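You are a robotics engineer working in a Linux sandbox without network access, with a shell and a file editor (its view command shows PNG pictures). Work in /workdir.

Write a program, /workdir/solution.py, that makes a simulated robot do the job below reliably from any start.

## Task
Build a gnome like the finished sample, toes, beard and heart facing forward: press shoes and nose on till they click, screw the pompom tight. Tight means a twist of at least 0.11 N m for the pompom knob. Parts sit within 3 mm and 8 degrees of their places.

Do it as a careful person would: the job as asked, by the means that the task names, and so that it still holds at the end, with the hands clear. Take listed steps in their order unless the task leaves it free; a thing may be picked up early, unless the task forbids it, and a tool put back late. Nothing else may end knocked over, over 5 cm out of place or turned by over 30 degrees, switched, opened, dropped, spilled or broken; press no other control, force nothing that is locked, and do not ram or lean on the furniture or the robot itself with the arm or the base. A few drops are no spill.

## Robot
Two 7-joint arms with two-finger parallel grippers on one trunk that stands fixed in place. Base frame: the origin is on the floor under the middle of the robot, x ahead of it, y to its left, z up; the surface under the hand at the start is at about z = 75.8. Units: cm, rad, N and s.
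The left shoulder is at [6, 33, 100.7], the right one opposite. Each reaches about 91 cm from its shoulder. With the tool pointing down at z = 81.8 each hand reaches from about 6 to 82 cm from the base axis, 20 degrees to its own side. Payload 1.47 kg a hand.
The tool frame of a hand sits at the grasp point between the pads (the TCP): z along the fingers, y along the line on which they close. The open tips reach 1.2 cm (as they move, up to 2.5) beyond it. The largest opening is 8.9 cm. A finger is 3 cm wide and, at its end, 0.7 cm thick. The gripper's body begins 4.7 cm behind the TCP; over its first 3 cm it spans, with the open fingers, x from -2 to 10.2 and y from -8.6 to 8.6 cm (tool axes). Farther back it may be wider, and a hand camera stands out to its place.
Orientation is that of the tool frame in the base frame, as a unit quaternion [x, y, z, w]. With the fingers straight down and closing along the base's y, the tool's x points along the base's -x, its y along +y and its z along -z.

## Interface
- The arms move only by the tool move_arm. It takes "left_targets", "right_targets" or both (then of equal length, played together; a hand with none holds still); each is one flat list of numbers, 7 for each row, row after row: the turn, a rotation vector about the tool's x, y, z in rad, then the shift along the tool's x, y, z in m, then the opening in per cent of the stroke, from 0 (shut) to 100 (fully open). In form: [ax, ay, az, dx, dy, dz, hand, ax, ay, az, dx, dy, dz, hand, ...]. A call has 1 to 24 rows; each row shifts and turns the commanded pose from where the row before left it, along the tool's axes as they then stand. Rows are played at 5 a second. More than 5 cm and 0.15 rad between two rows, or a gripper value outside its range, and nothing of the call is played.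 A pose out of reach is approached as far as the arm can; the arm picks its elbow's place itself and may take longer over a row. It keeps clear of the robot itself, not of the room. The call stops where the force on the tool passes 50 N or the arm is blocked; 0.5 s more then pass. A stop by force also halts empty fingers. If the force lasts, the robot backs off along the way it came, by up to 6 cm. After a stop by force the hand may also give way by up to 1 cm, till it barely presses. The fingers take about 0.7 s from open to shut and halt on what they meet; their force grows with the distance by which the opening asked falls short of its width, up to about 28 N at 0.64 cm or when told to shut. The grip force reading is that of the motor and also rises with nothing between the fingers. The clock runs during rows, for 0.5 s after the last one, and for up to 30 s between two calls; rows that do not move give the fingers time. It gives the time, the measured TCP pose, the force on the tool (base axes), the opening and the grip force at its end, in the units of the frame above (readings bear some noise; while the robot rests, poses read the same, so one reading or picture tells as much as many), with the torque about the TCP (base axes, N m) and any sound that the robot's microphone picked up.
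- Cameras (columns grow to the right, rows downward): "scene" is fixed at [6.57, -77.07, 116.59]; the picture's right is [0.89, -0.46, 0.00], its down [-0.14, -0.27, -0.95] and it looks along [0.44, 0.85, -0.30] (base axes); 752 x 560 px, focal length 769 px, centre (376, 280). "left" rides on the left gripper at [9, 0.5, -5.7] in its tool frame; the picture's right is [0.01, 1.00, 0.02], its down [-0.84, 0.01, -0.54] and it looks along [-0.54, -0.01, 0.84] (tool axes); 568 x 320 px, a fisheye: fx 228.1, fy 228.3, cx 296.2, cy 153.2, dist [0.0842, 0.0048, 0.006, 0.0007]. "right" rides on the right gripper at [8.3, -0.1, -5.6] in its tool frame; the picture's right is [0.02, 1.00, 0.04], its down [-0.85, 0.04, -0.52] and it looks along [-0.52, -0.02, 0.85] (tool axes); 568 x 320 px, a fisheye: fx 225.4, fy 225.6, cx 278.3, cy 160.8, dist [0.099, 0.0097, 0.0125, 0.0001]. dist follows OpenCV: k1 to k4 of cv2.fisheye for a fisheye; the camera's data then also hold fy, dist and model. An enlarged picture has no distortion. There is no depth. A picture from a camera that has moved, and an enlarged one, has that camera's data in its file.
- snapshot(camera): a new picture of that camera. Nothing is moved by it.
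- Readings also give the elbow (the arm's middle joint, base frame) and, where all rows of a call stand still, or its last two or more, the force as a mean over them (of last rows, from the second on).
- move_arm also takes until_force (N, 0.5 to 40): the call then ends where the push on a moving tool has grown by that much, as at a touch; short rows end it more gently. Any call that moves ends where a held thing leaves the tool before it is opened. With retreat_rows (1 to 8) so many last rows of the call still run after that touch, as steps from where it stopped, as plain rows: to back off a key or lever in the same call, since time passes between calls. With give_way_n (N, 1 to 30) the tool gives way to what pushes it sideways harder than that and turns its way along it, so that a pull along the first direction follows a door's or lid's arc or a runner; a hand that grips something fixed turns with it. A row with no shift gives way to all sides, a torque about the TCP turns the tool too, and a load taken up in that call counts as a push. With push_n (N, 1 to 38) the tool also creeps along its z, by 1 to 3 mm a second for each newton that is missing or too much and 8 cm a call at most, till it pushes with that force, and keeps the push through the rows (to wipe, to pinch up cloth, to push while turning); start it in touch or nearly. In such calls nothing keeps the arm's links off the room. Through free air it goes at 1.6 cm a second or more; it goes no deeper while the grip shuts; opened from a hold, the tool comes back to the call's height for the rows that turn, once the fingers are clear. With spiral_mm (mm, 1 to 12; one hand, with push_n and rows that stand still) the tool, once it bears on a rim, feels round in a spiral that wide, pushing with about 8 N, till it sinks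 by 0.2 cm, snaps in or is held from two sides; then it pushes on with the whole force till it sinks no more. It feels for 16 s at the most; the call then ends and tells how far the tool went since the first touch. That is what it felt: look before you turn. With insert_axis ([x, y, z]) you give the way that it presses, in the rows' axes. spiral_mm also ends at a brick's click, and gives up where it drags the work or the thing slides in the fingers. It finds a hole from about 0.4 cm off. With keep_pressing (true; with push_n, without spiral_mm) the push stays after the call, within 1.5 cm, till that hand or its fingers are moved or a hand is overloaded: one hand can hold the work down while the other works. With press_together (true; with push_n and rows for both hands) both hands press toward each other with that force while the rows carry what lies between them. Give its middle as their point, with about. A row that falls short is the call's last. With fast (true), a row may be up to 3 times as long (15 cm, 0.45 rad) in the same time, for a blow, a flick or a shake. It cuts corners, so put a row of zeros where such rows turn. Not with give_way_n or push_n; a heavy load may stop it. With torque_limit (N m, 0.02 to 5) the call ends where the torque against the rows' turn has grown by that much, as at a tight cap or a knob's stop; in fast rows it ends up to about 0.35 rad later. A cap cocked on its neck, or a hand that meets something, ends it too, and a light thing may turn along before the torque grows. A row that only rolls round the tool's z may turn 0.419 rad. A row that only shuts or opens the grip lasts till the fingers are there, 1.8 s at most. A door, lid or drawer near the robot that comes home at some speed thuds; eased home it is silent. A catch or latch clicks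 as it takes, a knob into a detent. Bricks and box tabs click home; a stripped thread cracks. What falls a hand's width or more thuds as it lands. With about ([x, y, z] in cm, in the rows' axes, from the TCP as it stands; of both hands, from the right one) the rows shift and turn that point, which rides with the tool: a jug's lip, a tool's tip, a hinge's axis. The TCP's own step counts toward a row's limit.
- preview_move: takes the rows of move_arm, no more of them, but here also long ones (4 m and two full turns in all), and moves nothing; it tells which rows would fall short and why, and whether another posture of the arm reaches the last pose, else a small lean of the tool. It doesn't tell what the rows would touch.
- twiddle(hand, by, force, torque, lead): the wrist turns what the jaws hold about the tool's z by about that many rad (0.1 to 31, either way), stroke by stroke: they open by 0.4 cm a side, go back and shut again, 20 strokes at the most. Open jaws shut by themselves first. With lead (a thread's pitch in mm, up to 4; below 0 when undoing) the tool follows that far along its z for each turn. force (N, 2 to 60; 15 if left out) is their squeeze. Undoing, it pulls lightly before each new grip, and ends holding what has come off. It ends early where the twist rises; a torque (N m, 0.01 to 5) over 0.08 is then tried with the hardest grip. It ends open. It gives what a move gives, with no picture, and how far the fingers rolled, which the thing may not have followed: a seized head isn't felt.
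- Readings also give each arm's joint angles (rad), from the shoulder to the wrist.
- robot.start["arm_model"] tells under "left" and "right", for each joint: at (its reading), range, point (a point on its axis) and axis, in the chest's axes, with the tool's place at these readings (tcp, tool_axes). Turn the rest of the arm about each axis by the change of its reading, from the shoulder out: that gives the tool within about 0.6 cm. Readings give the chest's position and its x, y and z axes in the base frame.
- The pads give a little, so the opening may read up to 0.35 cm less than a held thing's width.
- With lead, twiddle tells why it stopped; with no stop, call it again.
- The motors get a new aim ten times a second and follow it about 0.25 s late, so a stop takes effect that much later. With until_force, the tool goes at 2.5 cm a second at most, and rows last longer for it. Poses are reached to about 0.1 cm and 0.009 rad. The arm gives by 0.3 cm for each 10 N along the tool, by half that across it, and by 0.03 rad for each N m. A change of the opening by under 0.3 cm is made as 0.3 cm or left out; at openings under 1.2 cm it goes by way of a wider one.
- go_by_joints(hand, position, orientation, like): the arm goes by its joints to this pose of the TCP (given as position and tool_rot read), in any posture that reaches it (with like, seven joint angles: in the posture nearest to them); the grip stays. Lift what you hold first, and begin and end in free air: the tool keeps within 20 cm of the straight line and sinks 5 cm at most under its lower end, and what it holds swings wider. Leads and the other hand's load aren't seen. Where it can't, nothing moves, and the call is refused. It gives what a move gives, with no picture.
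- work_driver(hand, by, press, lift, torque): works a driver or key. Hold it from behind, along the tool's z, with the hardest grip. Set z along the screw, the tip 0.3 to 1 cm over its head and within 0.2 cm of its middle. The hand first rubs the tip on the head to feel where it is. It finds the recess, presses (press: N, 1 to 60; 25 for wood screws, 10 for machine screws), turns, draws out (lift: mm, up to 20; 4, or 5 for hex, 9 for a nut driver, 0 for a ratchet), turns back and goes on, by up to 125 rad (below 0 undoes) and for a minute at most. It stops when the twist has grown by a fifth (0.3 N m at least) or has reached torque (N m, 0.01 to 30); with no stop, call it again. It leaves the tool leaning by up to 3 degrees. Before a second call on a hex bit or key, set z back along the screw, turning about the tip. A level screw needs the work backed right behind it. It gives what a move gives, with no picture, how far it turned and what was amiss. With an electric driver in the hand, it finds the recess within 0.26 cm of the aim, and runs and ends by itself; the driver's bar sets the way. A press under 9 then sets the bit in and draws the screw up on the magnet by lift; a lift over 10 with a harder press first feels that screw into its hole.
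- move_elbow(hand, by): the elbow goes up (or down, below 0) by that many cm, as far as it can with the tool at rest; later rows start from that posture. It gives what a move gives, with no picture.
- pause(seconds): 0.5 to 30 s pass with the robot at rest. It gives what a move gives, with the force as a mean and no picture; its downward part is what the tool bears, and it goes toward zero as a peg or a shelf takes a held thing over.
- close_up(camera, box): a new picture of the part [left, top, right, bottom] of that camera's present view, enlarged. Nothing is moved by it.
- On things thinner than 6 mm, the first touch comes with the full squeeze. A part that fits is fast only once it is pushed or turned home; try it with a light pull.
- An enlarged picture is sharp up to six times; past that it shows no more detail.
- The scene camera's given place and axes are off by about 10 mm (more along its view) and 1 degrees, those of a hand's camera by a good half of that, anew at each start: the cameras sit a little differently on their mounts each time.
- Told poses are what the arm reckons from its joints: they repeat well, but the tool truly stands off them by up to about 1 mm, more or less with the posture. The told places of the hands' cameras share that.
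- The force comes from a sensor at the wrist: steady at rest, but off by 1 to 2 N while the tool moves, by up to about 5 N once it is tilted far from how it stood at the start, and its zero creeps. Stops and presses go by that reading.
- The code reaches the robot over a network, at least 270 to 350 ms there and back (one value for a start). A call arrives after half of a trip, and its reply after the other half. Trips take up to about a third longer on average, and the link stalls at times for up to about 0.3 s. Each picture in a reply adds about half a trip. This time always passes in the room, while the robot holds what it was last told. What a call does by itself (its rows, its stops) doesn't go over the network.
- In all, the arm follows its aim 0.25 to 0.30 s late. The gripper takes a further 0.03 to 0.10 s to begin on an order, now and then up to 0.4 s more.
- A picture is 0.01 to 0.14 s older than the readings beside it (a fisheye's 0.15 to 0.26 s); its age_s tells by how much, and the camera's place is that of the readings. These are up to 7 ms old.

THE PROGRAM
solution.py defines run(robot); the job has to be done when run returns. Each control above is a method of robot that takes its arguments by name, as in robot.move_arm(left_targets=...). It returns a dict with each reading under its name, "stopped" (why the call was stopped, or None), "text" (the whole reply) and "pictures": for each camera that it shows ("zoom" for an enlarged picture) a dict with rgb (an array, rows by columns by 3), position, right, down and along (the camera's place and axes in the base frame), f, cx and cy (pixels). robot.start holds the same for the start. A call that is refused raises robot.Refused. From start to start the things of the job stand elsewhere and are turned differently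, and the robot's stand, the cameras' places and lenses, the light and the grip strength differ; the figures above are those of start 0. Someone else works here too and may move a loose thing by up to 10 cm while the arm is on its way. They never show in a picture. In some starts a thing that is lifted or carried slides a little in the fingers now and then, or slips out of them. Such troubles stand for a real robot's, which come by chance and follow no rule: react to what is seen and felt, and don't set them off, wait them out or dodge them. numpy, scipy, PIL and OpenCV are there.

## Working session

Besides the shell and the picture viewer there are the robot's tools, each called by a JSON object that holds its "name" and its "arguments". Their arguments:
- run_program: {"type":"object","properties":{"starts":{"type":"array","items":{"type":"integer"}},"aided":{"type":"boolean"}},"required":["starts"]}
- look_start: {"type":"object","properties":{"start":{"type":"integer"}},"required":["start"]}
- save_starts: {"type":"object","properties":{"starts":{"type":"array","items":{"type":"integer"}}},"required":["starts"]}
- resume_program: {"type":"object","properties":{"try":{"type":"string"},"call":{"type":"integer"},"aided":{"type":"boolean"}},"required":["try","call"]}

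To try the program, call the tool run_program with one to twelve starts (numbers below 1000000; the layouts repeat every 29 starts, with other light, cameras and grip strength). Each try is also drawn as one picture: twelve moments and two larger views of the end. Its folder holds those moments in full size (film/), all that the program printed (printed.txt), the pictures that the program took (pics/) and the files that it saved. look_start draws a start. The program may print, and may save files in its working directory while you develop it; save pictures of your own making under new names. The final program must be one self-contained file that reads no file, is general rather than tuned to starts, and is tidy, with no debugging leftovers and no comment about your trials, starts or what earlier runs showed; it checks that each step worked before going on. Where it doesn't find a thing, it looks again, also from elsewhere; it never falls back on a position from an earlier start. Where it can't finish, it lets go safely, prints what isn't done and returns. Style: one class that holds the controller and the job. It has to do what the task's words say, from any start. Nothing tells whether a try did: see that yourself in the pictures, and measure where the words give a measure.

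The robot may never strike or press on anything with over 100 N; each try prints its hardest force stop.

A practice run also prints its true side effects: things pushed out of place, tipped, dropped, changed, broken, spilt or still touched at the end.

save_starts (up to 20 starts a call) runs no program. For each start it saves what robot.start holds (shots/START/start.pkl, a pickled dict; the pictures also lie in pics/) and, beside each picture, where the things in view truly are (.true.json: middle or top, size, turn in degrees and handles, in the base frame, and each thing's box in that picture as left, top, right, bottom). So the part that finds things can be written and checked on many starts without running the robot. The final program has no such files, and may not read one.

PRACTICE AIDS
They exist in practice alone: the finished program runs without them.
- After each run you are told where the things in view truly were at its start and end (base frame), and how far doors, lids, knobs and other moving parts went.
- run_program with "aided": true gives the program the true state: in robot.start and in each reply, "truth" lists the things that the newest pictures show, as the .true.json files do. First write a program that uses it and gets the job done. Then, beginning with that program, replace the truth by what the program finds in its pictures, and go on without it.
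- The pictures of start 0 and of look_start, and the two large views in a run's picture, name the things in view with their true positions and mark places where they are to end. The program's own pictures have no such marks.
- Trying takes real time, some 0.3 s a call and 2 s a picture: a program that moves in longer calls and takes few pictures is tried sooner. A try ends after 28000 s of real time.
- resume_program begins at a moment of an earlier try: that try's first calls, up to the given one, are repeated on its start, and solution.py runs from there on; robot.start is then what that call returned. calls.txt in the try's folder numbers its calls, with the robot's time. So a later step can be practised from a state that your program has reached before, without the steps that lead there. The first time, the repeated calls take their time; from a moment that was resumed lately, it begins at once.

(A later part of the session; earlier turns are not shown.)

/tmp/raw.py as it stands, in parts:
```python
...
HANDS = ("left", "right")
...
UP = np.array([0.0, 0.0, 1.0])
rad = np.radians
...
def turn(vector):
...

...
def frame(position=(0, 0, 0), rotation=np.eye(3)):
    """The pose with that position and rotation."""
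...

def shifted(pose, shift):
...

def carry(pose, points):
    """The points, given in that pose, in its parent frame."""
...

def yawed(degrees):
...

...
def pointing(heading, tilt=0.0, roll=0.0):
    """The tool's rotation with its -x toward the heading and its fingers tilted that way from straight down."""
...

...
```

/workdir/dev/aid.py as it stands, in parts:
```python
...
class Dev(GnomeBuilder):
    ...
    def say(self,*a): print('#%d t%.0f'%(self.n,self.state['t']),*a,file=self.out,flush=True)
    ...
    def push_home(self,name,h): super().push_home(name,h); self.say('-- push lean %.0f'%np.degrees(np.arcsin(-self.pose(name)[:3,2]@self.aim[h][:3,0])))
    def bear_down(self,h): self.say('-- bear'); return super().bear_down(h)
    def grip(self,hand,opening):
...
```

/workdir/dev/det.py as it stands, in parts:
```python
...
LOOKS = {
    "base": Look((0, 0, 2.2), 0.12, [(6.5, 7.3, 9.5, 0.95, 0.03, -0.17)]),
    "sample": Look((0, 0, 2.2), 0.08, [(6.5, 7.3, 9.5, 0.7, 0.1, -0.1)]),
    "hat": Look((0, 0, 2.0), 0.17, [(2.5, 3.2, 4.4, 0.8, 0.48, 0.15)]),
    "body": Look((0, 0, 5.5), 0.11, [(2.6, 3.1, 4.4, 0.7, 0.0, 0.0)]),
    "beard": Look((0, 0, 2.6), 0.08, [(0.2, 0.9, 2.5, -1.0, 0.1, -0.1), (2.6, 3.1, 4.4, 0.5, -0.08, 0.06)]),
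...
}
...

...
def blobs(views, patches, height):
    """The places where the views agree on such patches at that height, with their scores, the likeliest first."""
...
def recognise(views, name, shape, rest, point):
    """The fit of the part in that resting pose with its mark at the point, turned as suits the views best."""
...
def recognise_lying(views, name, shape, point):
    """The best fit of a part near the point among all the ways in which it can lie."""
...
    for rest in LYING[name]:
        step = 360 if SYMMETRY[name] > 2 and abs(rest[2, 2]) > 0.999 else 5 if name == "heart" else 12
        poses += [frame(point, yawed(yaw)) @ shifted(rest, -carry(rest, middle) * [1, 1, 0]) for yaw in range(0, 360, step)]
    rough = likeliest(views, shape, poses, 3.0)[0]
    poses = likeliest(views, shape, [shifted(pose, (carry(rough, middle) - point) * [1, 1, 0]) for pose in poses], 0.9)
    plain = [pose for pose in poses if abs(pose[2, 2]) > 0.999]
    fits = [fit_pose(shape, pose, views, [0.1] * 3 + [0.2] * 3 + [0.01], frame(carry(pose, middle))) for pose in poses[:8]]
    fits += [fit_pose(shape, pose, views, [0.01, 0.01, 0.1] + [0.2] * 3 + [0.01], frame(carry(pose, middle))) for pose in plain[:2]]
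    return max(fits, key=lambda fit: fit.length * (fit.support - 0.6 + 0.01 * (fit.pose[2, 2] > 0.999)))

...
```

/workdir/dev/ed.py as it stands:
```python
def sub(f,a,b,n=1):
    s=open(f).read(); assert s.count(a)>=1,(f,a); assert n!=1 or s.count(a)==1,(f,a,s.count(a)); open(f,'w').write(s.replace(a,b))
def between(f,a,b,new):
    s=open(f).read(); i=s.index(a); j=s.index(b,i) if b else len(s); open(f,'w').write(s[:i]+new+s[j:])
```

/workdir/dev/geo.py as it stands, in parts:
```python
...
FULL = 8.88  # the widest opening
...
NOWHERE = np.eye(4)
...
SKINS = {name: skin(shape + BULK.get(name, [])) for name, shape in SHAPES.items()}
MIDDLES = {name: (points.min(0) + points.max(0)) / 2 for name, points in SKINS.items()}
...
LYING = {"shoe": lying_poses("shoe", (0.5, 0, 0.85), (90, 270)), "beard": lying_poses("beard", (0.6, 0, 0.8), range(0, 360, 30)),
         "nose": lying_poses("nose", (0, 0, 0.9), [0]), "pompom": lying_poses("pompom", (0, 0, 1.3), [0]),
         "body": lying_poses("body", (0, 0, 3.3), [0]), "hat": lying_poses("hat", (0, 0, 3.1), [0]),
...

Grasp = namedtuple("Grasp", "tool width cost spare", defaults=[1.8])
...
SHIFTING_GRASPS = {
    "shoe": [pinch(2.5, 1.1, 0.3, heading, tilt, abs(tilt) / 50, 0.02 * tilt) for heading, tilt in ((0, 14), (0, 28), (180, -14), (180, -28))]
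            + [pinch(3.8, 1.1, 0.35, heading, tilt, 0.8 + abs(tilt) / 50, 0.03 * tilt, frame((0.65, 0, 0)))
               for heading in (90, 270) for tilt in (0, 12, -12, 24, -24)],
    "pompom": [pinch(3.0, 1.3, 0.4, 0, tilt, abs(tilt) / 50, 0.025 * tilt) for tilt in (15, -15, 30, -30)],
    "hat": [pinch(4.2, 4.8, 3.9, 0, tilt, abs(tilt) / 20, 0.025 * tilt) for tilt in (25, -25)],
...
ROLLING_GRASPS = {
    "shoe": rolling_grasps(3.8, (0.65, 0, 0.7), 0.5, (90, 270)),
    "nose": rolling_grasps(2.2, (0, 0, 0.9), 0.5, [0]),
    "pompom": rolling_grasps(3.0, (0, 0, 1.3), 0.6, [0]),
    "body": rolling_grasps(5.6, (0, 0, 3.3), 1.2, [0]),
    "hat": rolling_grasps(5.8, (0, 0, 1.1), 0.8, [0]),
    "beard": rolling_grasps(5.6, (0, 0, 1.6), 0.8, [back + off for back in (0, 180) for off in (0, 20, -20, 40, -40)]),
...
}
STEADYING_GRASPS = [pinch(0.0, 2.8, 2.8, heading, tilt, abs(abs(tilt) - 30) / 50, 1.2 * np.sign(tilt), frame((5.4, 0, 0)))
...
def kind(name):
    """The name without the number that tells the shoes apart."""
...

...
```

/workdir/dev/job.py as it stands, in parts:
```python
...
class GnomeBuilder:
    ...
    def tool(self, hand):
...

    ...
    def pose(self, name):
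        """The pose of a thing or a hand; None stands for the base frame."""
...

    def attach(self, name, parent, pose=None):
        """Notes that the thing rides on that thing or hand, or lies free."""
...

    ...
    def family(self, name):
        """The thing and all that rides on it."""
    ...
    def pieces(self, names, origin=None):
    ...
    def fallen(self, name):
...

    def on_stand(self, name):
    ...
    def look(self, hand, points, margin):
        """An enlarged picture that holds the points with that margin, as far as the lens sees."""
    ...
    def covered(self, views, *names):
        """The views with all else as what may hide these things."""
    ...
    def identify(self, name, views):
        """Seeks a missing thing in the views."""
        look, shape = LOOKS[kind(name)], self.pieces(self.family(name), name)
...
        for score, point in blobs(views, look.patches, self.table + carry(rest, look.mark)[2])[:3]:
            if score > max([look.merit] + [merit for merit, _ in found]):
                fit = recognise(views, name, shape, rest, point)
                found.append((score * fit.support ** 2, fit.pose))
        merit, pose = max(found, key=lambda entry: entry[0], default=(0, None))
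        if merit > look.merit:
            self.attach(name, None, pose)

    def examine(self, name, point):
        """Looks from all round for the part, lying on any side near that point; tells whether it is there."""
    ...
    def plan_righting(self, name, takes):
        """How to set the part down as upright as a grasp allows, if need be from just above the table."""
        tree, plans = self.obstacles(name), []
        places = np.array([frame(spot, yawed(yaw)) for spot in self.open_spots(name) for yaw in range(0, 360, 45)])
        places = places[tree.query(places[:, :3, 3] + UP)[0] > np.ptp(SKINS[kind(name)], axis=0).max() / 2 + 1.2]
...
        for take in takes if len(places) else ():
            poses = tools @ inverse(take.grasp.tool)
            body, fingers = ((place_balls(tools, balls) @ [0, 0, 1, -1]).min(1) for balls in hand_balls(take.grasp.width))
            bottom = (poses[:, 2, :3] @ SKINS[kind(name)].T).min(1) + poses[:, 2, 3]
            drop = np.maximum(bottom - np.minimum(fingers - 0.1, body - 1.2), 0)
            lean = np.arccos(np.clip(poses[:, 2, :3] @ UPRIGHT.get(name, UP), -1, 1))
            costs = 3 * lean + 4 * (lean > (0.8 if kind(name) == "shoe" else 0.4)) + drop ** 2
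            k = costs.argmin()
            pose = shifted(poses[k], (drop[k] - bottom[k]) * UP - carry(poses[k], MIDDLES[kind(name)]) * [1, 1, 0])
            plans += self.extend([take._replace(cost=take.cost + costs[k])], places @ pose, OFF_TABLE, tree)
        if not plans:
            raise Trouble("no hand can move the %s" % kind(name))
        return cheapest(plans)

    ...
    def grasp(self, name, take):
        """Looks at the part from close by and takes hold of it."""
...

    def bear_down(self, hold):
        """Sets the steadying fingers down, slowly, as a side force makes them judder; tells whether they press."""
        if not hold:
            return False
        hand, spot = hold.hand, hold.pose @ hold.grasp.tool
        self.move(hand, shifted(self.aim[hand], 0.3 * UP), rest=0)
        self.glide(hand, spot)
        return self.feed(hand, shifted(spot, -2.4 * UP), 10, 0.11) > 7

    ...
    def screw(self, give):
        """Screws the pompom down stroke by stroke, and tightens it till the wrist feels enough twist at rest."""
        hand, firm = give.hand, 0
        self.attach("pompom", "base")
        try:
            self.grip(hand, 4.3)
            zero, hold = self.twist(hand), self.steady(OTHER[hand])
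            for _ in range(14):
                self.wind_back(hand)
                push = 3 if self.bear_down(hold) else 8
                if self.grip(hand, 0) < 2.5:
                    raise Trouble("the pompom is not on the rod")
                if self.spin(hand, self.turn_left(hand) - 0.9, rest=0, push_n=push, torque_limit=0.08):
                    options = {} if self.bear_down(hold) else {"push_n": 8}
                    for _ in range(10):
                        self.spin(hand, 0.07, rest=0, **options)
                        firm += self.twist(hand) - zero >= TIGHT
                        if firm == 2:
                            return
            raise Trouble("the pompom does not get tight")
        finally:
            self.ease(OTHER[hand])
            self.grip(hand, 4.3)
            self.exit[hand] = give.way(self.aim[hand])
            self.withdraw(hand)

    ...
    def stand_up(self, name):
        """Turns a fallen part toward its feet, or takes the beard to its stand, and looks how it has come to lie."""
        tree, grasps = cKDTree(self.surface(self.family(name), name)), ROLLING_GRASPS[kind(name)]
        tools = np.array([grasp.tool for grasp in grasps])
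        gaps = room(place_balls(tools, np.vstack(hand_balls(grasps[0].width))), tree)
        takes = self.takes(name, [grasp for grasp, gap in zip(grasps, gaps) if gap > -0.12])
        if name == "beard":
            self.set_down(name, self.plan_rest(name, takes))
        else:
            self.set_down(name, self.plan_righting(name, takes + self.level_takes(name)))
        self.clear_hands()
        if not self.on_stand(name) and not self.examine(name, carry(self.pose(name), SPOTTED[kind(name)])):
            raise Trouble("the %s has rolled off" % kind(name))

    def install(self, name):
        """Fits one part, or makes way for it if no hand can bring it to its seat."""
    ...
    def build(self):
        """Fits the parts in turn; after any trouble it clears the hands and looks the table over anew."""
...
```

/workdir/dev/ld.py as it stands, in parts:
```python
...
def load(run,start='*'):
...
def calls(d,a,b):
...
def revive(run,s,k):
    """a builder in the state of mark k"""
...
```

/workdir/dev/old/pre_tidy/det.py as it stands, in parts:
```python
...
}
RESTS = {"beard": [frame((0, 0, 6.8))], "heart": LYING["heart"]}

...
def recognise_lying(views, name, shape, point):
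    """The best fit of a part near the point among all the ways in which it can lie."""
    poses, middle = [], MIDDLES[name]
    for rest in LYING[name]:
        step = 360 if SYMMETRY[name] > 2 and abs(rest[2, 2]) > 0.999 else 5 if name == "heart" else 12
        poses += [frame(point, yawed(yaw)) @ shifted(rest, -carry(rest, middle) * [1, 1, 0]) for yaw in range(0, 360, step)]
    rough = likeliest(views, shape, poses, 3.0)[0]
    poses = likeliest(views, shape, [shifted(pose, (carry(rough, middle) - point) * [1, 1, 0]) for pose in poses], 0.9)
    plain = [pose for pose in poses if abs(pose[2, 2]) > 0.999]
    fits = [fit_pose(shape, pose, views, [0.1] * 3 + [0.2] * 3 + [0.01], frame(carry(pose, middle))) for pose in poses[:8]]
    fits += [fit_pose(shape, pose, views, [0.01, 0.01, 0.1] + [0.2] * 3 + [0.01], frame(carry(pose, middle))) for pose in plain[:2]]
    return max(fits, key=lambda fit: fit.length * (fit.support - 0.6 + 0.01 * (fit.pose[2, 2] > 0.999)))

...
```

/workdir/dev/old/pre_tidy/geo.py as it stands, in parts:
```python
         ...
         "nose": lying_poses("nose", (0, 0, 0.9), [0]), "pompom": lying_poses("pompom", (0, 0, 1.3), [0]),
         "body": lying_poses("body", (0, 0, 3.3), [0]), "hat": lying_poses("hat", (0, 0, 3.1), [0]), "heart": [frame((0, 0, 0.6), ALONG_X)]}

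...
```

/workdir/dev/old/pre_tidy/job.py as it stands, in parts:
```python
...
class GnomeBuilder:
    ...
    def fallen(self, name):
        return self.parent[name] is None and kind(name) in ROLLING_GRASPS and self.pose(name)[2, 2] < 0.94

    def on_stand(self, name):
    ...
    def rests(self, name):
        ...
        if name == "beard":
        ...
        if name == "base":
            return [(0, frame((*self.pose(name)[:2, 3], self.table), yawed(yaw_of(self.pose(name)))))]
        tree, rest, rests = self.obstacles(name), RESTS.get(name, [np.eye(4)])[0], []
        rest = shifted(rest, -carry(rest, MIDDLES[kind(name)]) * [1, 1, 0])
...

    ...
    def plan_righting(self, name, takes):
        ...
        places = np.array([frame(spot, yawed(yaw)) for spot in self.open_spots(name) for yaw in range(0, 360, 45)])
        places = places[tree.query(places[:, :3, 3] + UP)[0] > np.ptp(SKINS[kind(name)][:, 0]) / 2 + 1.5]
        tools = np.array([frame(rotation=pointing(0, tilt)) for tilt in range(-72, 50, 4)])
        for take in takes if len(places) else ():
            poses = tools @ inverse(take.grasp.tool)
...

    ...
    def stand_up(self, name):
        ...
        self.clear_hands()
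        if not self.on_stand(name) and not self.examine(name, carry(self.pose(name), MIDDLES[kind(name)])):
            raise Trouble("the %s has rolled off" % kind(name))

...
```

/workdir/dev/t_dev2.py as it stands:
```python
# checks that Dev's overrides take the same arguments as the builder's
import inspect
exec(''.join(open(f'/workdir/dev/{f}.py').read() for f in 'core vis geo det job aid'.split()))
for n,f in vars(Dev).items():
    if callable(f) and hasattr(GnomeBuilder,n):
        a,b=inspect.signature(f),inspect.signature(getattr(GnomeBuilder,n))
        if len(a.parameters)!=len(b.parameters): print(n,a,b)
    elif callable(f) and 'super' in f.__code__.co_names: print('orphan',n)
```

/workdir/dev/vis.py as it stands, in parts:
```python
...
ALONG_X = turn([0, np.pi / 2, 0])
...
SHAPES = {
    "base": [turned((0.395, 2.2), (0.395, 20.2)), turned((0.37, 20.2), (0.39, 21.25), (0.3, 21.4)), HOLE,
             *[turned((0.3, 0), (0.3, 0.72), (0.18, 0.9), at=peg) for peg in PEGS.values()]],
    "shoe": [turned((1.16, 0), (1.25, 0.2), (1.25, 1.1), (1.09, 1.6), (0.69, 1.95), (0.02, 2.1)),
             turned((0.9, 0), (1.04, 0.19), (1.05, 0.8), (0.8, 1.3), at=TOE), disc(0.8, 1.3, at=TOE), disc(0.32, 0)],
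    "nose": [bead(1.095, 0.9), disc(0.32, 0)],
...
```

```bash
cd /workdir/dev; cat > e20.py <<'EOF'
from ed import *
sub('geo.py','"heart": [frame((0, 0, 0.6), ALONG_X)]}','\n         "heart": [frame((0, 0, 0.6), ALONG_X), frame((0, 0, 0.3), turn([0, rad(81), 0]) @ yawed(90))]}')
sub('geo.py','(0, 0, 3.1), [0]), \n','(0, 0, 3.1), [0]),\n')
sub('geo.py','''for off in (0, 20, -20, 40, -40)]),
''','''for off in (0, 20, -20, 40, -40)]),
    "heart": [grasp._replace(tool=frame(rotation=yawed(90)) @ grasp.tool) for grasp in SHIFTING_GRASPS["heart"]],
''')
sub('det.py','RESTS = {"beard": [frame((0, 0, 6.8))], "heart": LYING["heart"]}','RESTS = {"beard": frame((0, 0, 6.8)), "heart": LYING["heart"][0]}\nSPOTTED = {**MIDDLES, "heart": LOOKS["heart"].mark}  # the point of a fallen part that its colour gives away')
sub('det.py','poses, middle = [], MIDDLES[name]','poses, middle = [], SPOTTED[name]')
between('job.py','        look, shape = LOOKS[kind(name)], self.pieces','        merit, pose = max(found','''        look, shape = LOOKS[kind(name)], self.pieces(self.family(name), name)
        views, rest, found = self.covered(views, name), RESTS.get(name, np.eye(4)), []
        for score, point in blobs(views, look.patches, self.table + carry(rest, look.mark)[2])[:3]:
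            if score > max([look.merit] + [merit for merit, _ in found]):
                fit = recognise(views, name, shape, rest, point)
                found.append((score * fit.support ** 2, fit.pose))
''')
sub('job.py','RESTS.get(name, [np.eye(4)])[0]','RESTS.get(name, np.eye(4))')
sub('job.py','self.examine(name, carry(self.pose(name), MIDDLES[kind(name)]))','self.examine(name, carry(self.pose(name), SPOTTED[kind(name)]))')
sub('job.py','''        return self.parent[name] is None and kind(name) in ROLLING_GRASPS and self.pose(name)[2, 2] < 0.94
''','''        """Whether the loose part lies otherwise than it can be fitted from."""
        level = abs(self.pose(name)[2, 0]) if name == "heart" else self.pose(name)[2, 2]
        return self.parent[name] is None and name != "base" and level < 0.94
''')
sub('job.py','np.ptp(SKINS[kind(name)][:, 0]) / 2 + 1.5]','np.ptp(SKINS[kind(name)], axis=0).max() / 2 + 1.2]')
sub('job.py','''        tools = np.array([frame(rotation=pointing(0, tilt)) for tilt in range(-72, 50, 4)])
''','''        leans = product(range(-72, 50, 4), (0, 35, -35) if name == "heart" else [0])
        tools = np.array([frame(rotation=pointing(0, tilt, roll)) for tilt, roll in leans])
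''')
EOF
python e20.py; grep -n "fallen(" job.py; cat > t_h434.py <<'EOF'
exec(open('ld.py').read())
c,d=revive(43,434,7); P=d['pics']
for k in (123,124,125,131,132,133,139,140):
    f=d['fits'][k]; views=[P[i]['view'] for i in f['idx']]; point=np.r_[f['before'][:2,3],c.table]
    c.attach('heart',None,NOWHERE); t=time.time()
    fit=recognise_lying(c.covered(views,'heart'),'heart',SHAPES['heart'],point)
    print(k,carry(fit.pose,(0,0,5.95)),fit.pose[2,:3],'sup %.2f len %.0f'%(fit.support,fit.length),fit.length*(fit.support-.52),time.time()-t)
    if k==123: best=fit
c.attach('heart',None,best.pose); print(c.fallen('heart'))
def sd(name,put): print(put.cost,put.hand,put.pose,put.pose@put.grasp.tool,put.before.pose@put.grasp.tool,put.grasp.width); raise SystemExit
c.set_down=sd; c.stand_up('heart')
EOF
python t_h434.py
```

```text
149:    def fallen(self, name):
447:        turning = 0.001 if SYMMETRY[kind(name)] > 2 and not self.fallen(name) else 0.03 if name == "base" else 0.08
1093:            if self.fallen(part):
123 [44.73  8.14 76.59] [0.   0.99 0.15] sup 0.88 len 85 30.2176 11.33983564376831
124 [69.08 10.19 76.42] [-0.98 -0.2   0.01] sup 0.39 len 121 -15.491200000000005 11.94389033317566
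125 [60.25 40.19 76.47] [-0.03  0.98  0.19] sup 0.36 len 99 -16.2528 11.869906663894653
131 [62.02 33.26 76.8 ] [-0.08  0.99  0.15] sup 0.38 len 103 -14.736000000000002 12.240525960922241
132 [64.68 36.33 76.51] [-0.16  0.98  0.14] sup 0.37 len 106 -15.526400000000004 12.145298957824707
133 [78.36 -3.93 77.13] [-0.98 -0.07 -0.17] sup 0.31 len 111 -23.5328 11.848728895187378
139 [65.58 36.24 75.81] [-0.94 -0.35 -0.06] sup 0.43 len 118 -10.403200000000004 11.723809719085693
140 [78.29  9.38 75.99] [-0.99 -0.1  -0.01] sup 0.45 len 100 -6.950400000000002 11.848395824432373
True
9.275705726687304 right [[-0.58  0.19  0.79 52.3 ]
 [-0.58  0.58 -0.57 -4.63]
 [-0.57 -0.79 -0.23 79.75]
 [ 0.    0.    0.    1.  ]] [[ 0.79 -0.58  0.19 53.08]
 [-0.57 -0.58  0.58 -6.72]
 [-0.23 -0.57 -0.79 81.08]
 [ 0.    0.    0.    1.  ]] [[ 0.73  0.67  0.11 41.24]
 [ 0.66 -0.74  0.11  4.96]
 [ 0.15 -0.   -0.99 77.99]
 [ 0.    0.    0.    1.  ]] 0.6
```

```bash
cd /workdir/dev; cat > x4.py <<'EOF'
def go(c):
    c.surveyed=True
    try: c.install('heart')
    except Trouble as e: print(e)
    c.build()
EOF
python mkres.py 43 434 7 x4.py; python t_dev2.py
```

```text
resume at 860 [102, 168, 239, 514, 577, 697, 766, 860]
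feed (self, hand, goal, *a) (self, hand, goal, limit, step=0.2, depth=inf)
```

{"name": "resume_program", "arguments": {"try": "043_start434", "call": 860, "aided": true}}

```text
start 434: the program ran to its end; ended at 2096 s after 537 calls; force stops 0; side effects: none; picture: runs/048_start434/film.png
truly, at the start (base frame, cm): log slice base middle [56.6, 6.3, 86.1], turned -64.0 degrees; gnome body middle [54.1, -12.8, 78.6], turned 137.0 degrees; gnome beard middle [53.8, 33.5, 81.3], turned -77.0 degrees; gnome hat middle [42.4, 10.5, 79.8], turned 37.0 degrees; heart pick middle [53.8, 19.4, 75.9], turned -57.0 degrees; gnome shoe middle [37.4, 27.9, 76.4], turned 97.0 degrees; gnome shoe middle [60.2, -6.0, 76.4], turned 92.0 degrees; gnome nose middle [42.0, 18.4, 76.4], turned -150.0 degrees; pompom knob middle [48.3, -16.2, 76.7], turned -161.0 degrees; drying stand middle [54.4, 31.1, 79.4], turned -77.0 degrees; sample sign middle [36.2, 44.1, 77.3], turned -44.0 degrees; finished sample gnome middle [47.9, 47.6, 86.9], turned -64.0 degrees; small wooden heart middle [68.3, 14.4, 76.2], turned 31.0 degrees; pliers middle [63.6, 37.7, 76.4], turned 121.0 degrees; hot glue stick middle [71.6, 21.1, 76.2], turned 108.0 degrees; hot glue stick middle [71.4, 26.9, 76.2], turned 128.0 degrees
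truly, at the end (base frame, cm): log slice base middle [56.1, 6.1, 86.1], turned -70.0 degrees; gnome body middle [56.1, 6.1, 80.8], turned 73.0 degrees; gnome beard middle [55.6, 6.0, 83.3], turned -71.0 degrees; gnome hat middle [56.1, 6.1, 91.1], turned 27.0 degrees; heart pick middle [57.3, 0.4, 81.9], turned -68.0 degrees; gnome shoe middle [51.9, 2.5, 78.6], turned -69.0 degrees; gnome shoe middle [50.5, 6.2, 78.6], turned -70.0 degrees; gnome nose middle [52.3, 4.8, 85.6], turned -71.0 degrees; pompom knob middle [56.1, 6.2, 96.9], turned -152.0 degrees; sample sign middle [36.2, 44.1, 77.3], turned -44.0 degrees; finished sample gnome middle [47.9, 47.6, 86.9], turned -64.0 degrees; drying stand middle [54.5, 30.9, 79.4], turned -77.0 degrees
truly, parts that move: heat tool switch slides from 0 (shut) to 13 (open) mm: -0 at the start, -0 to -0 on the way, -0 at the end
the heart slipped out
the gnome is built
```

```bash
cd /workdir/dev; grep -v "feed\|-- bear" ../runs/048_start434/log.txt | cut -c1-170 | grep -n "examine\|==\|!!\|set down\|found\|spin\|heart" | head -60
```

```text
1:#860 t1268 == heart
2:#868 t1281   fit0 heart None [58.99 22.98 76.04] -175.6 d [-0.04  0.05 -0.1 ] [ 0.2 -0.   0. ] sup 0.99 len 31 err [0.  0.1 0.1] -29
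4:#873 t1288   fit1 heart left [59.04 22.93 76.06] -153.2 d [ 0.02 -0.07 -0.01] [-0.4 -0.2  0. ] sup 0.99 len 9 err [0.  0.1 0. ] -6
6:#875 t1296 !! the heart slipped out
13:#953 t1412   fit6 heart base [58.19  0.81 76.26] -153.9 d [-0.07  0.05  0.21] [1.1 0.1 0.3] sup 0.10 len 60 err [ -4.5 -13.    6.3] -128
14:#953 t1412   found heart [67.94 11.4  76.06] -21 up [-1. -0. -0.]
15:#953 t1412 == heart
16:#962 t1435   fit7 heart None [68.04 11.48 76.14] -160.4 d [ 0.07  0.11 -0.05] [ 0.1 -0.  -0. ] sup 0.99 len 31 err [0.1 0.2 0.2] -134
18:#970 t1446   fit8 heart left [67.98 11.36 76.13] 138.4 d [-0.01 -0.13 -0.  ] [-0.5  0.   0. ] sup 0.97 len 10 err [0.  0.1 0.1] 164
19:#976 t1458   fit9 heart left [58.24  0.92 82.06] -153.9 d [-0.01  0.01 -0.  ] [ 0.1 -0.4  0.1] sup 0.97 len 10 err [-0.   0.1  0. ] 0
22:#988 t1475   fit11 heart left [58.29  0.88 78.46] -153.9 d [-0.13  0.05  0.06] [0.6 0.5 0.1] sup 0.91 len 20 err [0.  0.1 0.1] 0
24:#992 t1475   fit12 heart left [58.21  0.87 78.43] -154.2 d [-0.06  0.02  0.03] [ 0.2  0.5 -0.2] sup 0.93 len 41 err [-0.   0.1  0.1] -0
25:#1000 t1485   fit13 heart left [58.11  0.79 77.  ] -153.9 d [-0.01 -0.04  0.02] [-0.5 -0.1 -0.3] sup 0.93 len 26 err [-0.1 -0.   0.1] -1
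31:#1034 t1539   fit18 heart base [58.14  0.87 76.06] -153.6 d [-0.07 -0.06 -0.01] [-2.5 -0.6  0.5] sup 0.89 len 43 err [0.  0.1 0.1] -1
34:#1034 t1539 == hat
49:#1096 t1645   fit33 heart base [58.12  0.87 76.05] -152.3 d [ 0.02 -0.02 -0.01] [ 0.  -0.1  0.7] sup 0.90 len 44 err [0.  0.1 0.1] 1
52:#1096 t1645 == pompom
62:#1156 t1738   spin 4.47 r [56.59  6.08 98.32] F [0.7, -0.2, 4.5] tw 0.04 w 2.88
64:#1176 t1766   spin 4.38 r [56.59  5.99 98.3 ] F [1.9, -1.0, 2.3] tw 0.04 w 2.88
66:#1195 t1794   spin 4.38 r [56.47  6.08 98.27] F [1.8, -0.9, 2.1] tw 0.04 w 2.91
68:#1215 t1822   spin 4.38 r [56.43  6.13 98.28] F [0.3, -1.8, 3.3] tw 0.04 w 2.91
70:#1235 t1850   spin 4.38 r [56.46  6.07 98.19] F [0.2, -1.3, 3.3] tw 0.04 w 2.88
72:#1254 t1877   spin 4.39 r [56.36  6.24 98.32] F [-1.7, -0.9, 3.6] tw 0.05 w 2.91
74:#1272 t1903   spin 4.39 r [56.39  6.22 98.31] F [-2.2, 0.6, 2.1] tw 0.02 w 2.88
76:#1291 t1929   spin 4.38 r [56.4   6.17 98.27] F [-0.6, -0.6, 2.2] tw 0.04 w 2.91
79:#1311 t1955   spin 4.38 r [56.42  6.21 98.29] F [0.6, 0.7, 0.0] tw 0.02 w 2.91
80:#1322 t1967   spin 0.07 r [56.43  6.16 98.27] F [0.4, 0.6, 0.1] tw 0.11 w 2.91
81:#1323 t1968   spin 0.07 r [56.46  6.17 98.27] F [0.4, 0.7, 0.2] tw 0.14 w 2.88
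82:#1324 t1969   spin 0.07 r [56.45  6.16 98.26] F [0.6, 0.3, 0.2] tw 0.14 w 2.88
83:#1325 t1970   spin 0.07 r [56.5   6.18 98.27] F [1.3, 1.3, 0.2] tw 0.15 w 2.88
84:#1326 t1971   spin 0.07 r [56.43  6.24 98.29] F [-1.4, -0.3, 0.5] tw 0.18 w 2.88
85:#1327 t1972   spin 0.07 r [56.29  6.28 98.27] F [-2.5, 1.2, 0.3] tw 0.22 w 2.88
92:#1354 t2020   fit48 heart base [57.16  0.59 76.06] -152.5 d [0.01 0.01 0.02] [2.5 0.5 5.8] sup 0.90 len 38 err [0.1 0.1 0.1] -0
96:#1354 t2020 == heart
97:#1365 t2048   fit52 heart base [57.19  0.66 76.01] -152.8 d [-0.04 -0.04 -0.03] [-0.1  0.2 -0.3] sup 0.89 len 37 err [0.1 0.1 0.1] -1
99:#1370 t2054   fit53 heart left [57.18  0.65 76.  ] -152.5 d [ 0.01  0.01 -0.01] [-0.1 -0.1  0.3] sup 0.97 len 6 err [0.1 0.1 0.1] -1
100:#1371 t2054   fit54 heart left [57.16  0.64 75.99] -152.6 d [ 0.02 -0.   -0.01] [-0.  -0.2 -0. ] sup 0.97 len 6 err [0.1 0.1 0. ] -1
107:#1397 t2096   fit60 heart base [57.15  0.62 76.07] -158.5 d [-0.08 -0.06  0.02] [-2.5 -0.5  1.5] sup 0.91 len 40 err [-0.  -0.   0.1] -1
```

```bash
cd /workdir/dev; python t_scr.py 48 434 | cut -c1-200; python - <<'EOF'
exec(open('ld.py').read())
d=load(48,434)
tw=lambda r,h:-Rotation.from_quat(r[h+'_tool_rot']).as_matrix()[:,2]@r[h+'_ft_torque']
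for n,c,a,r in d['log']:
    if 1320<=n<=1330: print(n,'R',np.array(r['right_position']),r['right_contact_force'],'%.3f'%tw(r,'right'),'L',np.array(r['left_position']),r['left_contact_force'])
EOF
```

```text
434 right helper z [-0.22 -0.67 -0.71] joints [ 0.81  0.62 -0.24  1.15  0.14  1.38  1.7 ] [ 0.02  0.67  0.12  1.7   0.79  1.11 -2.27]
1156 [56.59  6.08 98.32] [0.7, -0.2, 4.5] | before [58.44 12.19 80.35] [-2.0, 0.8, 13.6] after [58.55 12.04 80.32] [0.7, -1.2, 12.5] 
1176 [56.59  5.99 98.3 ] [1.9, -1.0, 2.3] | before [58.53 12.28 80.33] [-0.5, -0.3, 13.1] after [58.58 12.17 80.34] [0.9, -1.8, 12.1] 
1195 [56.47  6.08 98.27] [1.8, -0.9, 2.1] | before [58.49 12.23 80.33] [-1.0, 0.1, 12.3] after [58.49 12.18 80.33] [-1.3, -0.5, 11.9] 
1215 [56.43  6.13 98.28] [0.3, -1.8, 3.3] | before [58.52 12.21 80.35] [-1.6, 0.6, 13.6] after [58.52 12.21 80.35] [-1.7, 0.7, 13.9] 
1235 [56.46  6.07 98.19] [0.2, -1.3, 3.3] | before [58.51 12.22 80.35] [-2.4, 0.7, 13.8] after [58.51 12.21 80.35] [-2.3, 0.8, 13.5] 
1254 [56.36  6.24 98.32] [-1.7, -0.9, 3.6] | before [58.49 12.22 80.34] [-0.5, 0.4, 13.4] after [58.49 12.21 80.34] [-0.2, 0.2, 13.2] 
1272 [56.39  6.22 98.31] [-2.2, 0.6, 2.1] | before [58.5  12.22 80.32] [-1.6, 1.0, 12.3] after [58.5  12.22 80.33] [-1.2, 1.1, 11.7] 
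1291 [56.4   6.17 98.27] [-0.6, -0.6, 2.2] | before [58.52 12.23 80.35] [-0.1, 1.0, 13.0] after [58.52 12.23 80.35] [-0.2, 1.2, 13.1] 
1311 [56.42  6.21 98.29] [0.6, 0.7, 0.0] | before [58.51 12.22 80.35] [-0.5, 1.5, 13.1] after [58.5  12.25 80.36] [0.3, 0.6, 3.5] S
1320 R [56.44  6.18 98.27] [1.6, 0.4, 0.1] -0.008 L [58.55 12.25 80.35] [-0.3, 1.3, 10.6]
1321 R [56.44  6.17 98.27] [1.2, 0.2, 0.0] -0.008 L [58.55 12.26 80.35] [-1.5, 0.8, 12.5]
1322 R [56.43  6.16 98.27] [0.4, 0.6, 0.1] 0.112 L [58.54 12.25 80.34] [-0.8, 0.7, 12.4]
1323 R [56.46  6.17 98.27] [0.4, 0.7, 0.2] 0.143 L [58.55 12.25 80.34] [-1.1, 0.7, 12.3]
1324 R [56.45  6.16 98.26] [0.6, 0.3, 0.2] 0.142 L [58.54 12.24 80.34] [-1.2, 0.6, 12.4]
1325 R [56.5   6.18 98.27] [1.3, 1.3, 0.2] 0.152 L [58.54 12.24 80.34] [-1.3, 0.6, 12.5]
1326 R [56.43  6.24 98.29] [-1.4, -0.3, 0.5] 0.182 L [58.53 12.23 80.35] [-1.1, 0.8, 12.0]
1327 R [56.29  6.28 98.27] [-2.5, 1.2, 0.3] 0.221 L [58.54 12.28 80.35] [-1.0, 1.2, 12.4]
1328 R [56.39  6.26 98.3 ] [-2.2, 2.3, 0.2] 0.061 L [58.55 12.27 80.38] [1.3, -0.4, 3.7]
1329 R [56.43  6.21 98.28] [-0.4, 1.7, -0.1] 0.051 L [58.53 12.29 80.35] [0.4, 0.3, 2.8]
1330 R [ 56.41   6.19 101.61] [-0.5, 1.9, 0.3] 0.021 L [58.54 12.28 80.36] [0.5, 0.4, 2.5]
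```

```bash
cd /workdir/dev; cat > e21.py <<'EOF'
from ed import *
sub('job.py','def bear_down(self, hold):','def bear_down(self, hold, push):')
sub('job.py','shifted(spot, -2.4 * UP), 10, 0.11) > 7','shifted(spot, -2.6 * UP), push, 0.11) > 7')
sub('job.py','push = 3 if self.bear_down(hold) else 8','push = 3 if self.bear_down(hold, 10) else 8')
sub('job.py','{} if self.bear_down(hold) else','{} if self.bear_down(hold, 17) else')
sub('aid.py',"def bear_down(self,h): self.say('-- bear'); return super().bear_down(h)","def bear_down(self,hold,push): return super().bear_down(hold,push)")
EOF
python e21.py; cat > x5.py <<'EOF'
def go(c):
    c.aim={h:c.tool(h) for h in HANDS}; c.exit={h:shifted(c.aim[h],3*UP) for h in HANDS}; c.opening['left']=0; c.n=875
    c.attach('heart',None,NOWHERE)
    c.build()
EOF
python mkres.py 43 434 7 x5.py; python t_dev2.py
```

```text
resume at 860 [102, 168, 239, 514, 577, 697, 766, 860]
feed (self, hand, goal, *a) (self, hand, goal, limit, step=0.2, depth=inf)
```

{"name": "resume_program", "arguments": {"try": "043_start434", "call": 875, "aided": true}}

```text
start 434: the program ran to its end; ended at 2786 s after 852 calls; force stops 0; side effects: gnome heart is still touched; picture: runs/049_start434/film.png
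truly, at the start (base frame, cm): log slice base middle [56.6, 6.3, 86.1], turned -64.0 degrees; gnome body middle [54.1, -12.8, 78.6], turned 137.0 degrees; gnome beard middle [53.8, 33.5, 81.3], turned -77.0 degrees; gnome hat middle [42.4, 10.5, 79.8], turned 37.0 degrees; heart pick middle [53.8, 19.4, 75.9], turned -57.0 degrees; gnome shoe middle [37.4, 27.9, 76.4], turned 97.0 degrees; gnome shoe middle [60.2, -6.0, 76.4], turned 92.0 degrees; gnome nose middle [42.0, 18.4, 76.4], turned -150.0 degrees; pompom knob middle [48.3, -16.2, 76.7], turned -161.0 degrees; drying stand middle [54.4, 31.1, 79.4], turned -77.0 degrees; sample sign middle [36.2, 44.1, 77.3], turned -44.0 degrees; finished sample gnome middle [47.9, 47.6, 86.9], turned -64.0 degrees; small wooden heart middle [68.3, 14.4, 76.2], turned 31.0 degrees; pliers middle [63.6, 37.7, 76.4], turned 121.0 degrees; hot glue stick middle [71.6, 21.1, 76.2], turned 108.0 degrees; hot glue stick middle [71.4, 26.9, 76.2], turned 128.0 degrees
truly, at the end (base frame, cm): log slice base middle [56.5, 6.2, 86.1], turned -64.0 degrees; gnome body middle [56.5, 6.2, 80.8], turned 79.0 degrees; gnome beard middle [56.0, 6.0, 83.3], turned -65.0 degrees; gnome hat middle [42.4, 10.5, 79.8], turned 37.0 degrees; heart pick middle [16.4, 43.0, 74.6], turned -104.0 degrees; gnome shoe middle [52.7, 2.2, 78.6], turned -64.0 degrees; gnome shoe middle [51.0, 5.8, 78.6], turned -64.0 degrees; gnome nose middle [52.9, 4.5, 85.6], turned -65.0 degrees; pompom knob middle [48.3, -16.2, 76.7], turned -161.0 degrees; sample sign middle [36.2, 44.1, 77.3], turned -44.0 degrees; finished sample gnome middle [47.9, 47.6, 86.9], turned -64.0 degrees; drying stand middle [54.5, 30.9, 79.4], turned -77.0 degrees
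heart: cannot find: heart
heart: cannot find: heart
not done: heart, hat, pompom
```

```bash
cd /workdir/dev; cut -c1-190 ../runs/049_start434/log.txt | head -32
```

```text
#881 t1314    move l [ 30.01  44.04 111.39] F [0.1, -0.4, 0.8] tw -0.02 w 8.88 heard: thud
#917 t1362   tour left edge 64 table 75.37
#956 t1420   tour right edge 72 table 75.37
#956 t1420   fit0 base None [56.58  6.3  75.38] -154.2 d [ 0.01  0.   -0.02] [ 0.1 -0.   0. ] sup 0.87 len 328 err [0.1 0.1 0. ] -0
#956 t1420   fit1 sample None [47.95 47.93 75.42] -154.2 d [0.   0.02 0.01] [0. 0. 0.] sup 0.94 len 84 err [0.  0.3 0. ] -0
#956 t1420   fit2 hat None [42.39 10.52 75.43] -0.0 d [-0.   -0.01 -0.01] [-0.  0.  0.] sup 0.99 len 169 err [0. 0. 0.]
#956 t1420   fit3 pompom None [ 48.31 -16.2   75.37] 0.0 d [ 0.01 -0.   -0.03] [-0. -0.  0.] sup 1.00 len 47 err [ 0.  -0.   0.1]
#956 t1420   fit4 heart base [58.01  0.89 76.31] -153.2 d [ 0.05 -0.1   0.26] [ 0.6 -0.5  1. ] sup 0.10 len 60 err [ 41.6 -42.    7.7] 41
#956 t1420   found heart [0. 0. 0.] 0 up [0. 0. 1.]
#979 t1466 -- examine5 heart [68.2 14.8 76.6] False [0. 0. 6.] tilt 0 true [([16.4, 43.0, 74.6], 90)]
#1003 t1513 -- examine6 heart [61.4 36.  76.6] False [0. 0. 6.] tilt 0 true [([16.4, 43.0, 74.6], 90)]
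#1028 t1561 -- examine7 heart [64.6 30.4 76.6] False [0. 0. 6.] tilt 0 true [([16.4, 43.0, 74.6], 90)]
#1067 t1630   tour left edge 64 table 75.37
#1105 t1685   tour right edge 72 table 75.37
#1105 t1685   fit8 base None [56.59  6.31 75.48] -154.1 d [-0.02 -0.    0.09] [0. 0. 0.] sup 0.86 len 350 err [0.1 0.1 0.1] -0
#1105 t1685   fit9 sample None [47.97 47.97 75.4 ] -154.3 d [-0.03 -0.03 -0.02] [-0.   0.1 -0. ] sup 0.92 len 125 err [0.  0.4 0. ] -0
#1105 t1685   fit10 hat None [42.41 10.53 75.44] -0.0 d [0.02 0.   0.01] [ 0.  0. -0.] sup 0.98 len 177 err [0. 0. 0.]
#1105 t1685   fit11 pompom None [ 48.28 -16.2   75.36] 0.0 d [-0.03  0.01 -0.01] [-0. -0.  0.] sup 1.00 len 47 err [-0.   0.   0.1]
#1105 t1685   fit12 heart base [57.83  1.06 76.34] -163.2 d [ 0.16 -0.33  0.21] [ 0.7  0.4 -9.1] sup 0.16 len 59 err [ 41.4 -41.9   7.7] 31
#1105 t1685   found heart [0. 0. 0.] 0 up [0. 0. 1.]
#1131 t1736 -- examine13 heart [79.8  0.4 76.6] False [0. 0. 6.] tilt 0 true [([16.4, 43.0, 74.6], 90)]
#1156 t1783 -- examine14 heart [64.6 38.4 76.6] False [0. 0. 6.] tilt 0 true [([16.4, 43.0, 74.6], 90)]
#1181 t1829 -- examine15 heart [68.2 32.8 76.6] False [0. 0. 6.] tilt 0 true [([16.4, 43.0, 74.6], 90)]
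#1217 t1891   tour left edge 64 table 75.37
#1254 t1945   tour right edge 72 table 75.37
#1254 t1945   fit16 base None [56.58  6.3  75.46] -154.2 d [ 0.02  0.   -0.02] [ 0.1 -0.  -0.1] sup 0.85 len 353 err [0.1 0.1 0.1] -0
#1254 t1945   fit17 sample None [47.96 47.94 75.39] -154.2 d [ 0.02  0.03 -0.01] [ 0.1 -0.   0.1] sup 0.90 len 212 err [ 0.   0.4 -0. ] -0
#1254 t1945   fit18 hat None [42.39 10.51 75.43] -0.0 d [-0.02 -0.02 -0.02] [-0.  -0.1  0. ] sup 0.98 len 186 err [-0.  0.  0.]
#1254 t1945   fit19 pompom None [ 48.29 -16.2   75.4 ] 0.0 d [ 0.01 -0.    0.03] [-0. -0.  0.] sup 1.00 len 47 err [-0.  -0.   0.1]
#1254 t1945   fit20 heart base [57.82  1.17 75.99] -156.8 d [ 0.09 -0.44 -0.13] [ 1.9  0.5 -2.6] sup 0.19 len 63 err [ 41.3 -41.7   7.3] 37
#1254 t1945   found heart [0. 0. 0.] 0 up [0. 0. 1.]
#1278 t1996 -- examine21 heart [81.   4.4 76.6] False [0. 0. 6.] tilt 0 true [([16.4, 43.0, 74.6], 90)]
```

```bash
cd /workdir/dev; python - <<'EOF'
exec(open('ld.py').read())
d=load(43,434); calls(d,776,786); calls(d,870,882)
print([r['stopped'] for n,c,a,r in d['log'] if n in (780,875)])
for f in sorted(glob.glob('/workdir/runs/0*/data.pkl')):
    try: L=pickle.load(open(f,'rb'))['log']
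    except Exception: continue
    for i,e in enumerate(L):
        if len(e)==4 and 'held thing left' in str(e[3].get('stopped')):
            h='left' if '(left' in e[3]['stopped'] else 'right'
            print(f.split('/')[3],e[0],e[1][:4],[x[3][h+'_grip_width'] for x in L[i-1:i+6]],[x[3].get('heard') for x in L[i:i+9] if x[3].get('heard')])
EOF
```

```text
776 t1150 move l [52.99 18.92 78.82] z [ 0.48  0.33 -0.82] F [0.7, -0.6, 0.6] w 2.35 0.1  
777 t1152 move l [53.02 19.   78.3 ] z [ 0.48  0.33 -0.82] F [0.0, -0.8, 2.3] w 2.41 0.0  
778 t1153 move l [53.02 19.   78.3 ] z [ 0.48  0.33 -0.82] F [0.2, -0.7, 1.0] w 0.59 27.2  
780 t1155 move l [53.06 18.91 80.85] z [ 0.48  0.32 -0.82] F [0.2, -0.9, 0.8] w 0.0 22.9  stopped in row 3 (left hand): the held thing left 
781 t1157 move l [53.06 18.95 85.27] z [ 0.48  0.33 -0.82] F [0.2, -0.7, 0.6] w 0.0 22.9  
782 t1158 go_b l [ 46.54  42.88 101.43] z [ 0.09  0.48 -0.88] F [0.2, -0.5, 1.0] w 0.0 23.4  
783 t1160 go_b l [ 29.99  44.07 111.39] z [ 0.  0. -1.] F [0.2, -0.7, 0.7] w 0.0 22.4  
784 t1161 move r [ 30.01 -43.99 111.41] z [-0.  0. -1.] F [-0.1, 1.1, 0.4] w 6.41 0.1  
785 t1163 move l [ 29.99  43.98 111.39] z [-0.  0. -1.] F [0.9, -0.6, 0.9] w 8.88 0.1  
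786 t1165 go_b l [ 40.69  39.66 111.63] z [-0.02  0.01 -1.  ] F [0.9, -0.9, 1.1] w 8.88 0.1  
870 t1294 move l [53.12 19.15 78.89] z [ 0.48  0.31 -0.82] F [-0.1, -0.5, 0.9] w 2.41 0.1  
871 t1295 move l [53.22 19.23 78.34] z [ 0.48  0.31 -0.82] F [0.1, -0.7, 1.4] w 2.41 0.0  
872 t1296 move l [53.2  19.23 78.33] z [ 0.48  0.31 -0.82] F [0.2, -0.7, 1.3] w 0.59 26.9  
874 t1300 move l [53.18 19.24 85.36] z [ 0.48  0.31 -0.82] F [-0.1, -0.1, 0.9] w 0.59 26.7  
875 t1304 go_b l [55.1  10.03 99.02] z [ 0.77  0.27 -0.58] F [-0.6, -2.3, 2.7] w 0.0 22.8 thud stopped (left hand): the held thing left the tool;
876 t1306 go_b l [ 47.08  40.85 107.52] z [ 0.18  0.58 -0.79] F [-0.1, -0.4, 1.3] w 0.0 22.5  
877 t1308 go_b l [ 30.03  43.98 111.34] z [ 0.  0. -1.] F [0.4, -0.7, 1.3] w 0.0 22.2  
878 t1309 move l [ 30.04  43.99 111.35] z [ 0.  0. -1.] F [0.3, -0.5, 0.7] w 8.88 0.1  
879 t1311 go_b l [ 40.8   39.62 111.59] z [-0.02  0.01 -1.  ] F [0.5, -0.4, 1.2] w 8.88 0.1  
880 t1313 go_b l [ 50.62  30.45 109.07] z [-0.03  0.03 -1.  ] F [0.0, -0.6, 1.5] w 8.88 0.0  
881 t1314 move l [ 50.59  30.5  109.06] z [-0.03  0.03 -1.  ] F [0.0, -0.5, 1.1] w 8.88 0.1  
['stopped in row 3 (left hand): the held thing left the tool; the commanded pose is now the measured one', 'stopped (left hand): the held thing left the tool; the commanded pose is now the measured one']
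011_start0 93 go_b [2.28, 0.0, 0.0, 0.0, 0.0, 0.0, 0.0] ['thud']
011_start1 154 go_b [2.27, 0.0, 0.0, 0.0, 0.0, 0.0, 0.0] []
013_start292 671 move [0.59, 0.0, 0.0, 0.0, 0.0, 0.0, 0.0] ['thud']
013_start294 481 move [0.6, 0.0, 0.0, 0.0, 0.0, 0.0, 0.0] ['thud']
013_start296 494 move [0.6, 0.0, 0.0, 0.0, 0.0, 0.0, 0.0] ['thud']
013_start297 664 move [4.15, 1.21, 0.0, 0.0, 0.0, 0.0, 0.0] []
013_start302 865 go_b [0.59, 0.0, 0.0, 0.0, 0.0, 0.0] ['thud']
017_start307 319 go_b [5.52, 0.0, 0.0, 0.0, 0.0, 0.0, 0.0] ['thud']
017_start308 839 go_b [2.93, 0.0, 0.0, 0.0, 0.0, 0.0, 0.0] ['thud']
017_start310 634 move [3.2, 0.0, 0.0, 0.0, 0.0, 0.0, 0.0] []
026_start315 761 go_b [4.11, 0.0, 0.0, 0.0, 0.0, 0.0, 0.0] ['thud']
031_start310 129 move [2.21, 2.24, 2.05, 1.98, 1.98, 1.98, 1.98] []
032_start310 134 move [2.18, 2.21, 3.04, 3.04, 3.04, 3.04, 3.04] []
032_start310 517 move [1.73, 1.76, 2.53, 2.53, 2.53, 2.53, 2.53] ['snap']
032_start316 384 move [1.77, 1.71, 2.51, 2.51, 2.51, 2.51, 2.51] []
032_start316 512 go_b [0.59, 0.0, 0.0, 0.0, 0.0, 8.87, 8.87] ['thud']
032_start318 365 move [3.0, 1.68, 2.48, 2.48, 2.48, 2.48, 2.48] []
032_start340 207 move [2.15, 2.49, 3.28, 3.28, 3.28, 3.28, 3.28] ['snap']
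032_start340 562 move [1.71, 1.71, 2.49, 2.49, 2.49, 2.49, 2.49] []
032_start340 656 move [2.93, 1.83, 2.64, 2.64, 2.64, 2.64, 2.64] []
032_start344 445 move [2.99, 1.77, 2.52, 2.52, 2.52, 2.52, 2.52] []
032_start345 524 move [1.89, 2.11, 2.91, 2.91, 2.91, 2.91, 2.91] []
032_start346 639 move [2.92, 1.73, 2.48, 2.48, 2.48, 2.48, 2.48] []
032_start346 780 move [2.92, 1.73, 2.52, 2.52, 2.52, 2.52, 2.52] []
032_start347 188 move [3.23, 1.99, 2.79, 2.79, 2.79, 2.79, 2.79] []
033_start352 167 move [2.42, 0.0, 0.0, 0.0, 0.0, 0.0, 0.0] []
034_start340 174 go_b [2.44, 0.0, 0.0, 0.0, 0.0, 8.87, 8.87] ['thud']
034_start349 592 go_b [4.04, 0.0, 0.0, 0.0, 0.0, 0.0, 0.0] ['thud']
034_start351 239 go_b [5.51, 0.0, 0.0, 0.0, 0.0, 0.0, 0.0] ['thud']
034_start351 1344 move [4.15, 3.04, 0.0, 0.0, 0.0, 0.0, 0.0] []
038_start383 185 move [2.45, 0.0, 0.0, 0.0, 0.0, 0.0, 0.0] []
038_start389 253 move [5.61, 2.86, 0.0, 0.0, 0.0, 0.0, 0.0] []
043_start429 682 move [4.16, 0.0, 0.0, 0.0, 0.0, 0.0, 0.0] []
043_start429 797 go_b [4.07, 0.0, 0.0, 0.0, 0.0, 0.0, 0.0] ['thud']
043_start431 262 move [5.21, 0.0, 0.0, 0.0, 0.0, 0.0, 0.0] ['thud, thud']
043_start431 863 go_b [4.03, 0.0, 0.0, 0.0, 0.0, 0.0, 0.0] ['thud']
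043_start431 979 move [5.81, 0.0, 0.0, 0.0, 0.0, 0.0, 0.0] []
043_start434 780 move [0.59, 0.0, 0.0, 0.0, 0.0, 0.0, 8.88] []
043_start434 875 go_b [0.59, 0.0, 0.0, 0.0, 8.88, 8.88, 8.88] ['thud']
048_start434 875 go_b [0.59, 0.0, 0.0, 0.0, 8.88, 8.88, 8.88] ['thud']
```

```bash
cd /workdir/dev; cat > x5.py <<'EOF'
def go(c):
    c.aim={h:c.tool(h) for h in HANDS}; c.exit=dict(c.aim); c.opening['left']=FULL; c.n=878; c.most=2
    c.attach('heart',None,NOWHERE)
    c.build()
EOF
python mkres.py 43 434 7 x5.py
```

```text
resume at 860 [102, 168, 239, 514, 577, 697, 766, 860]
```

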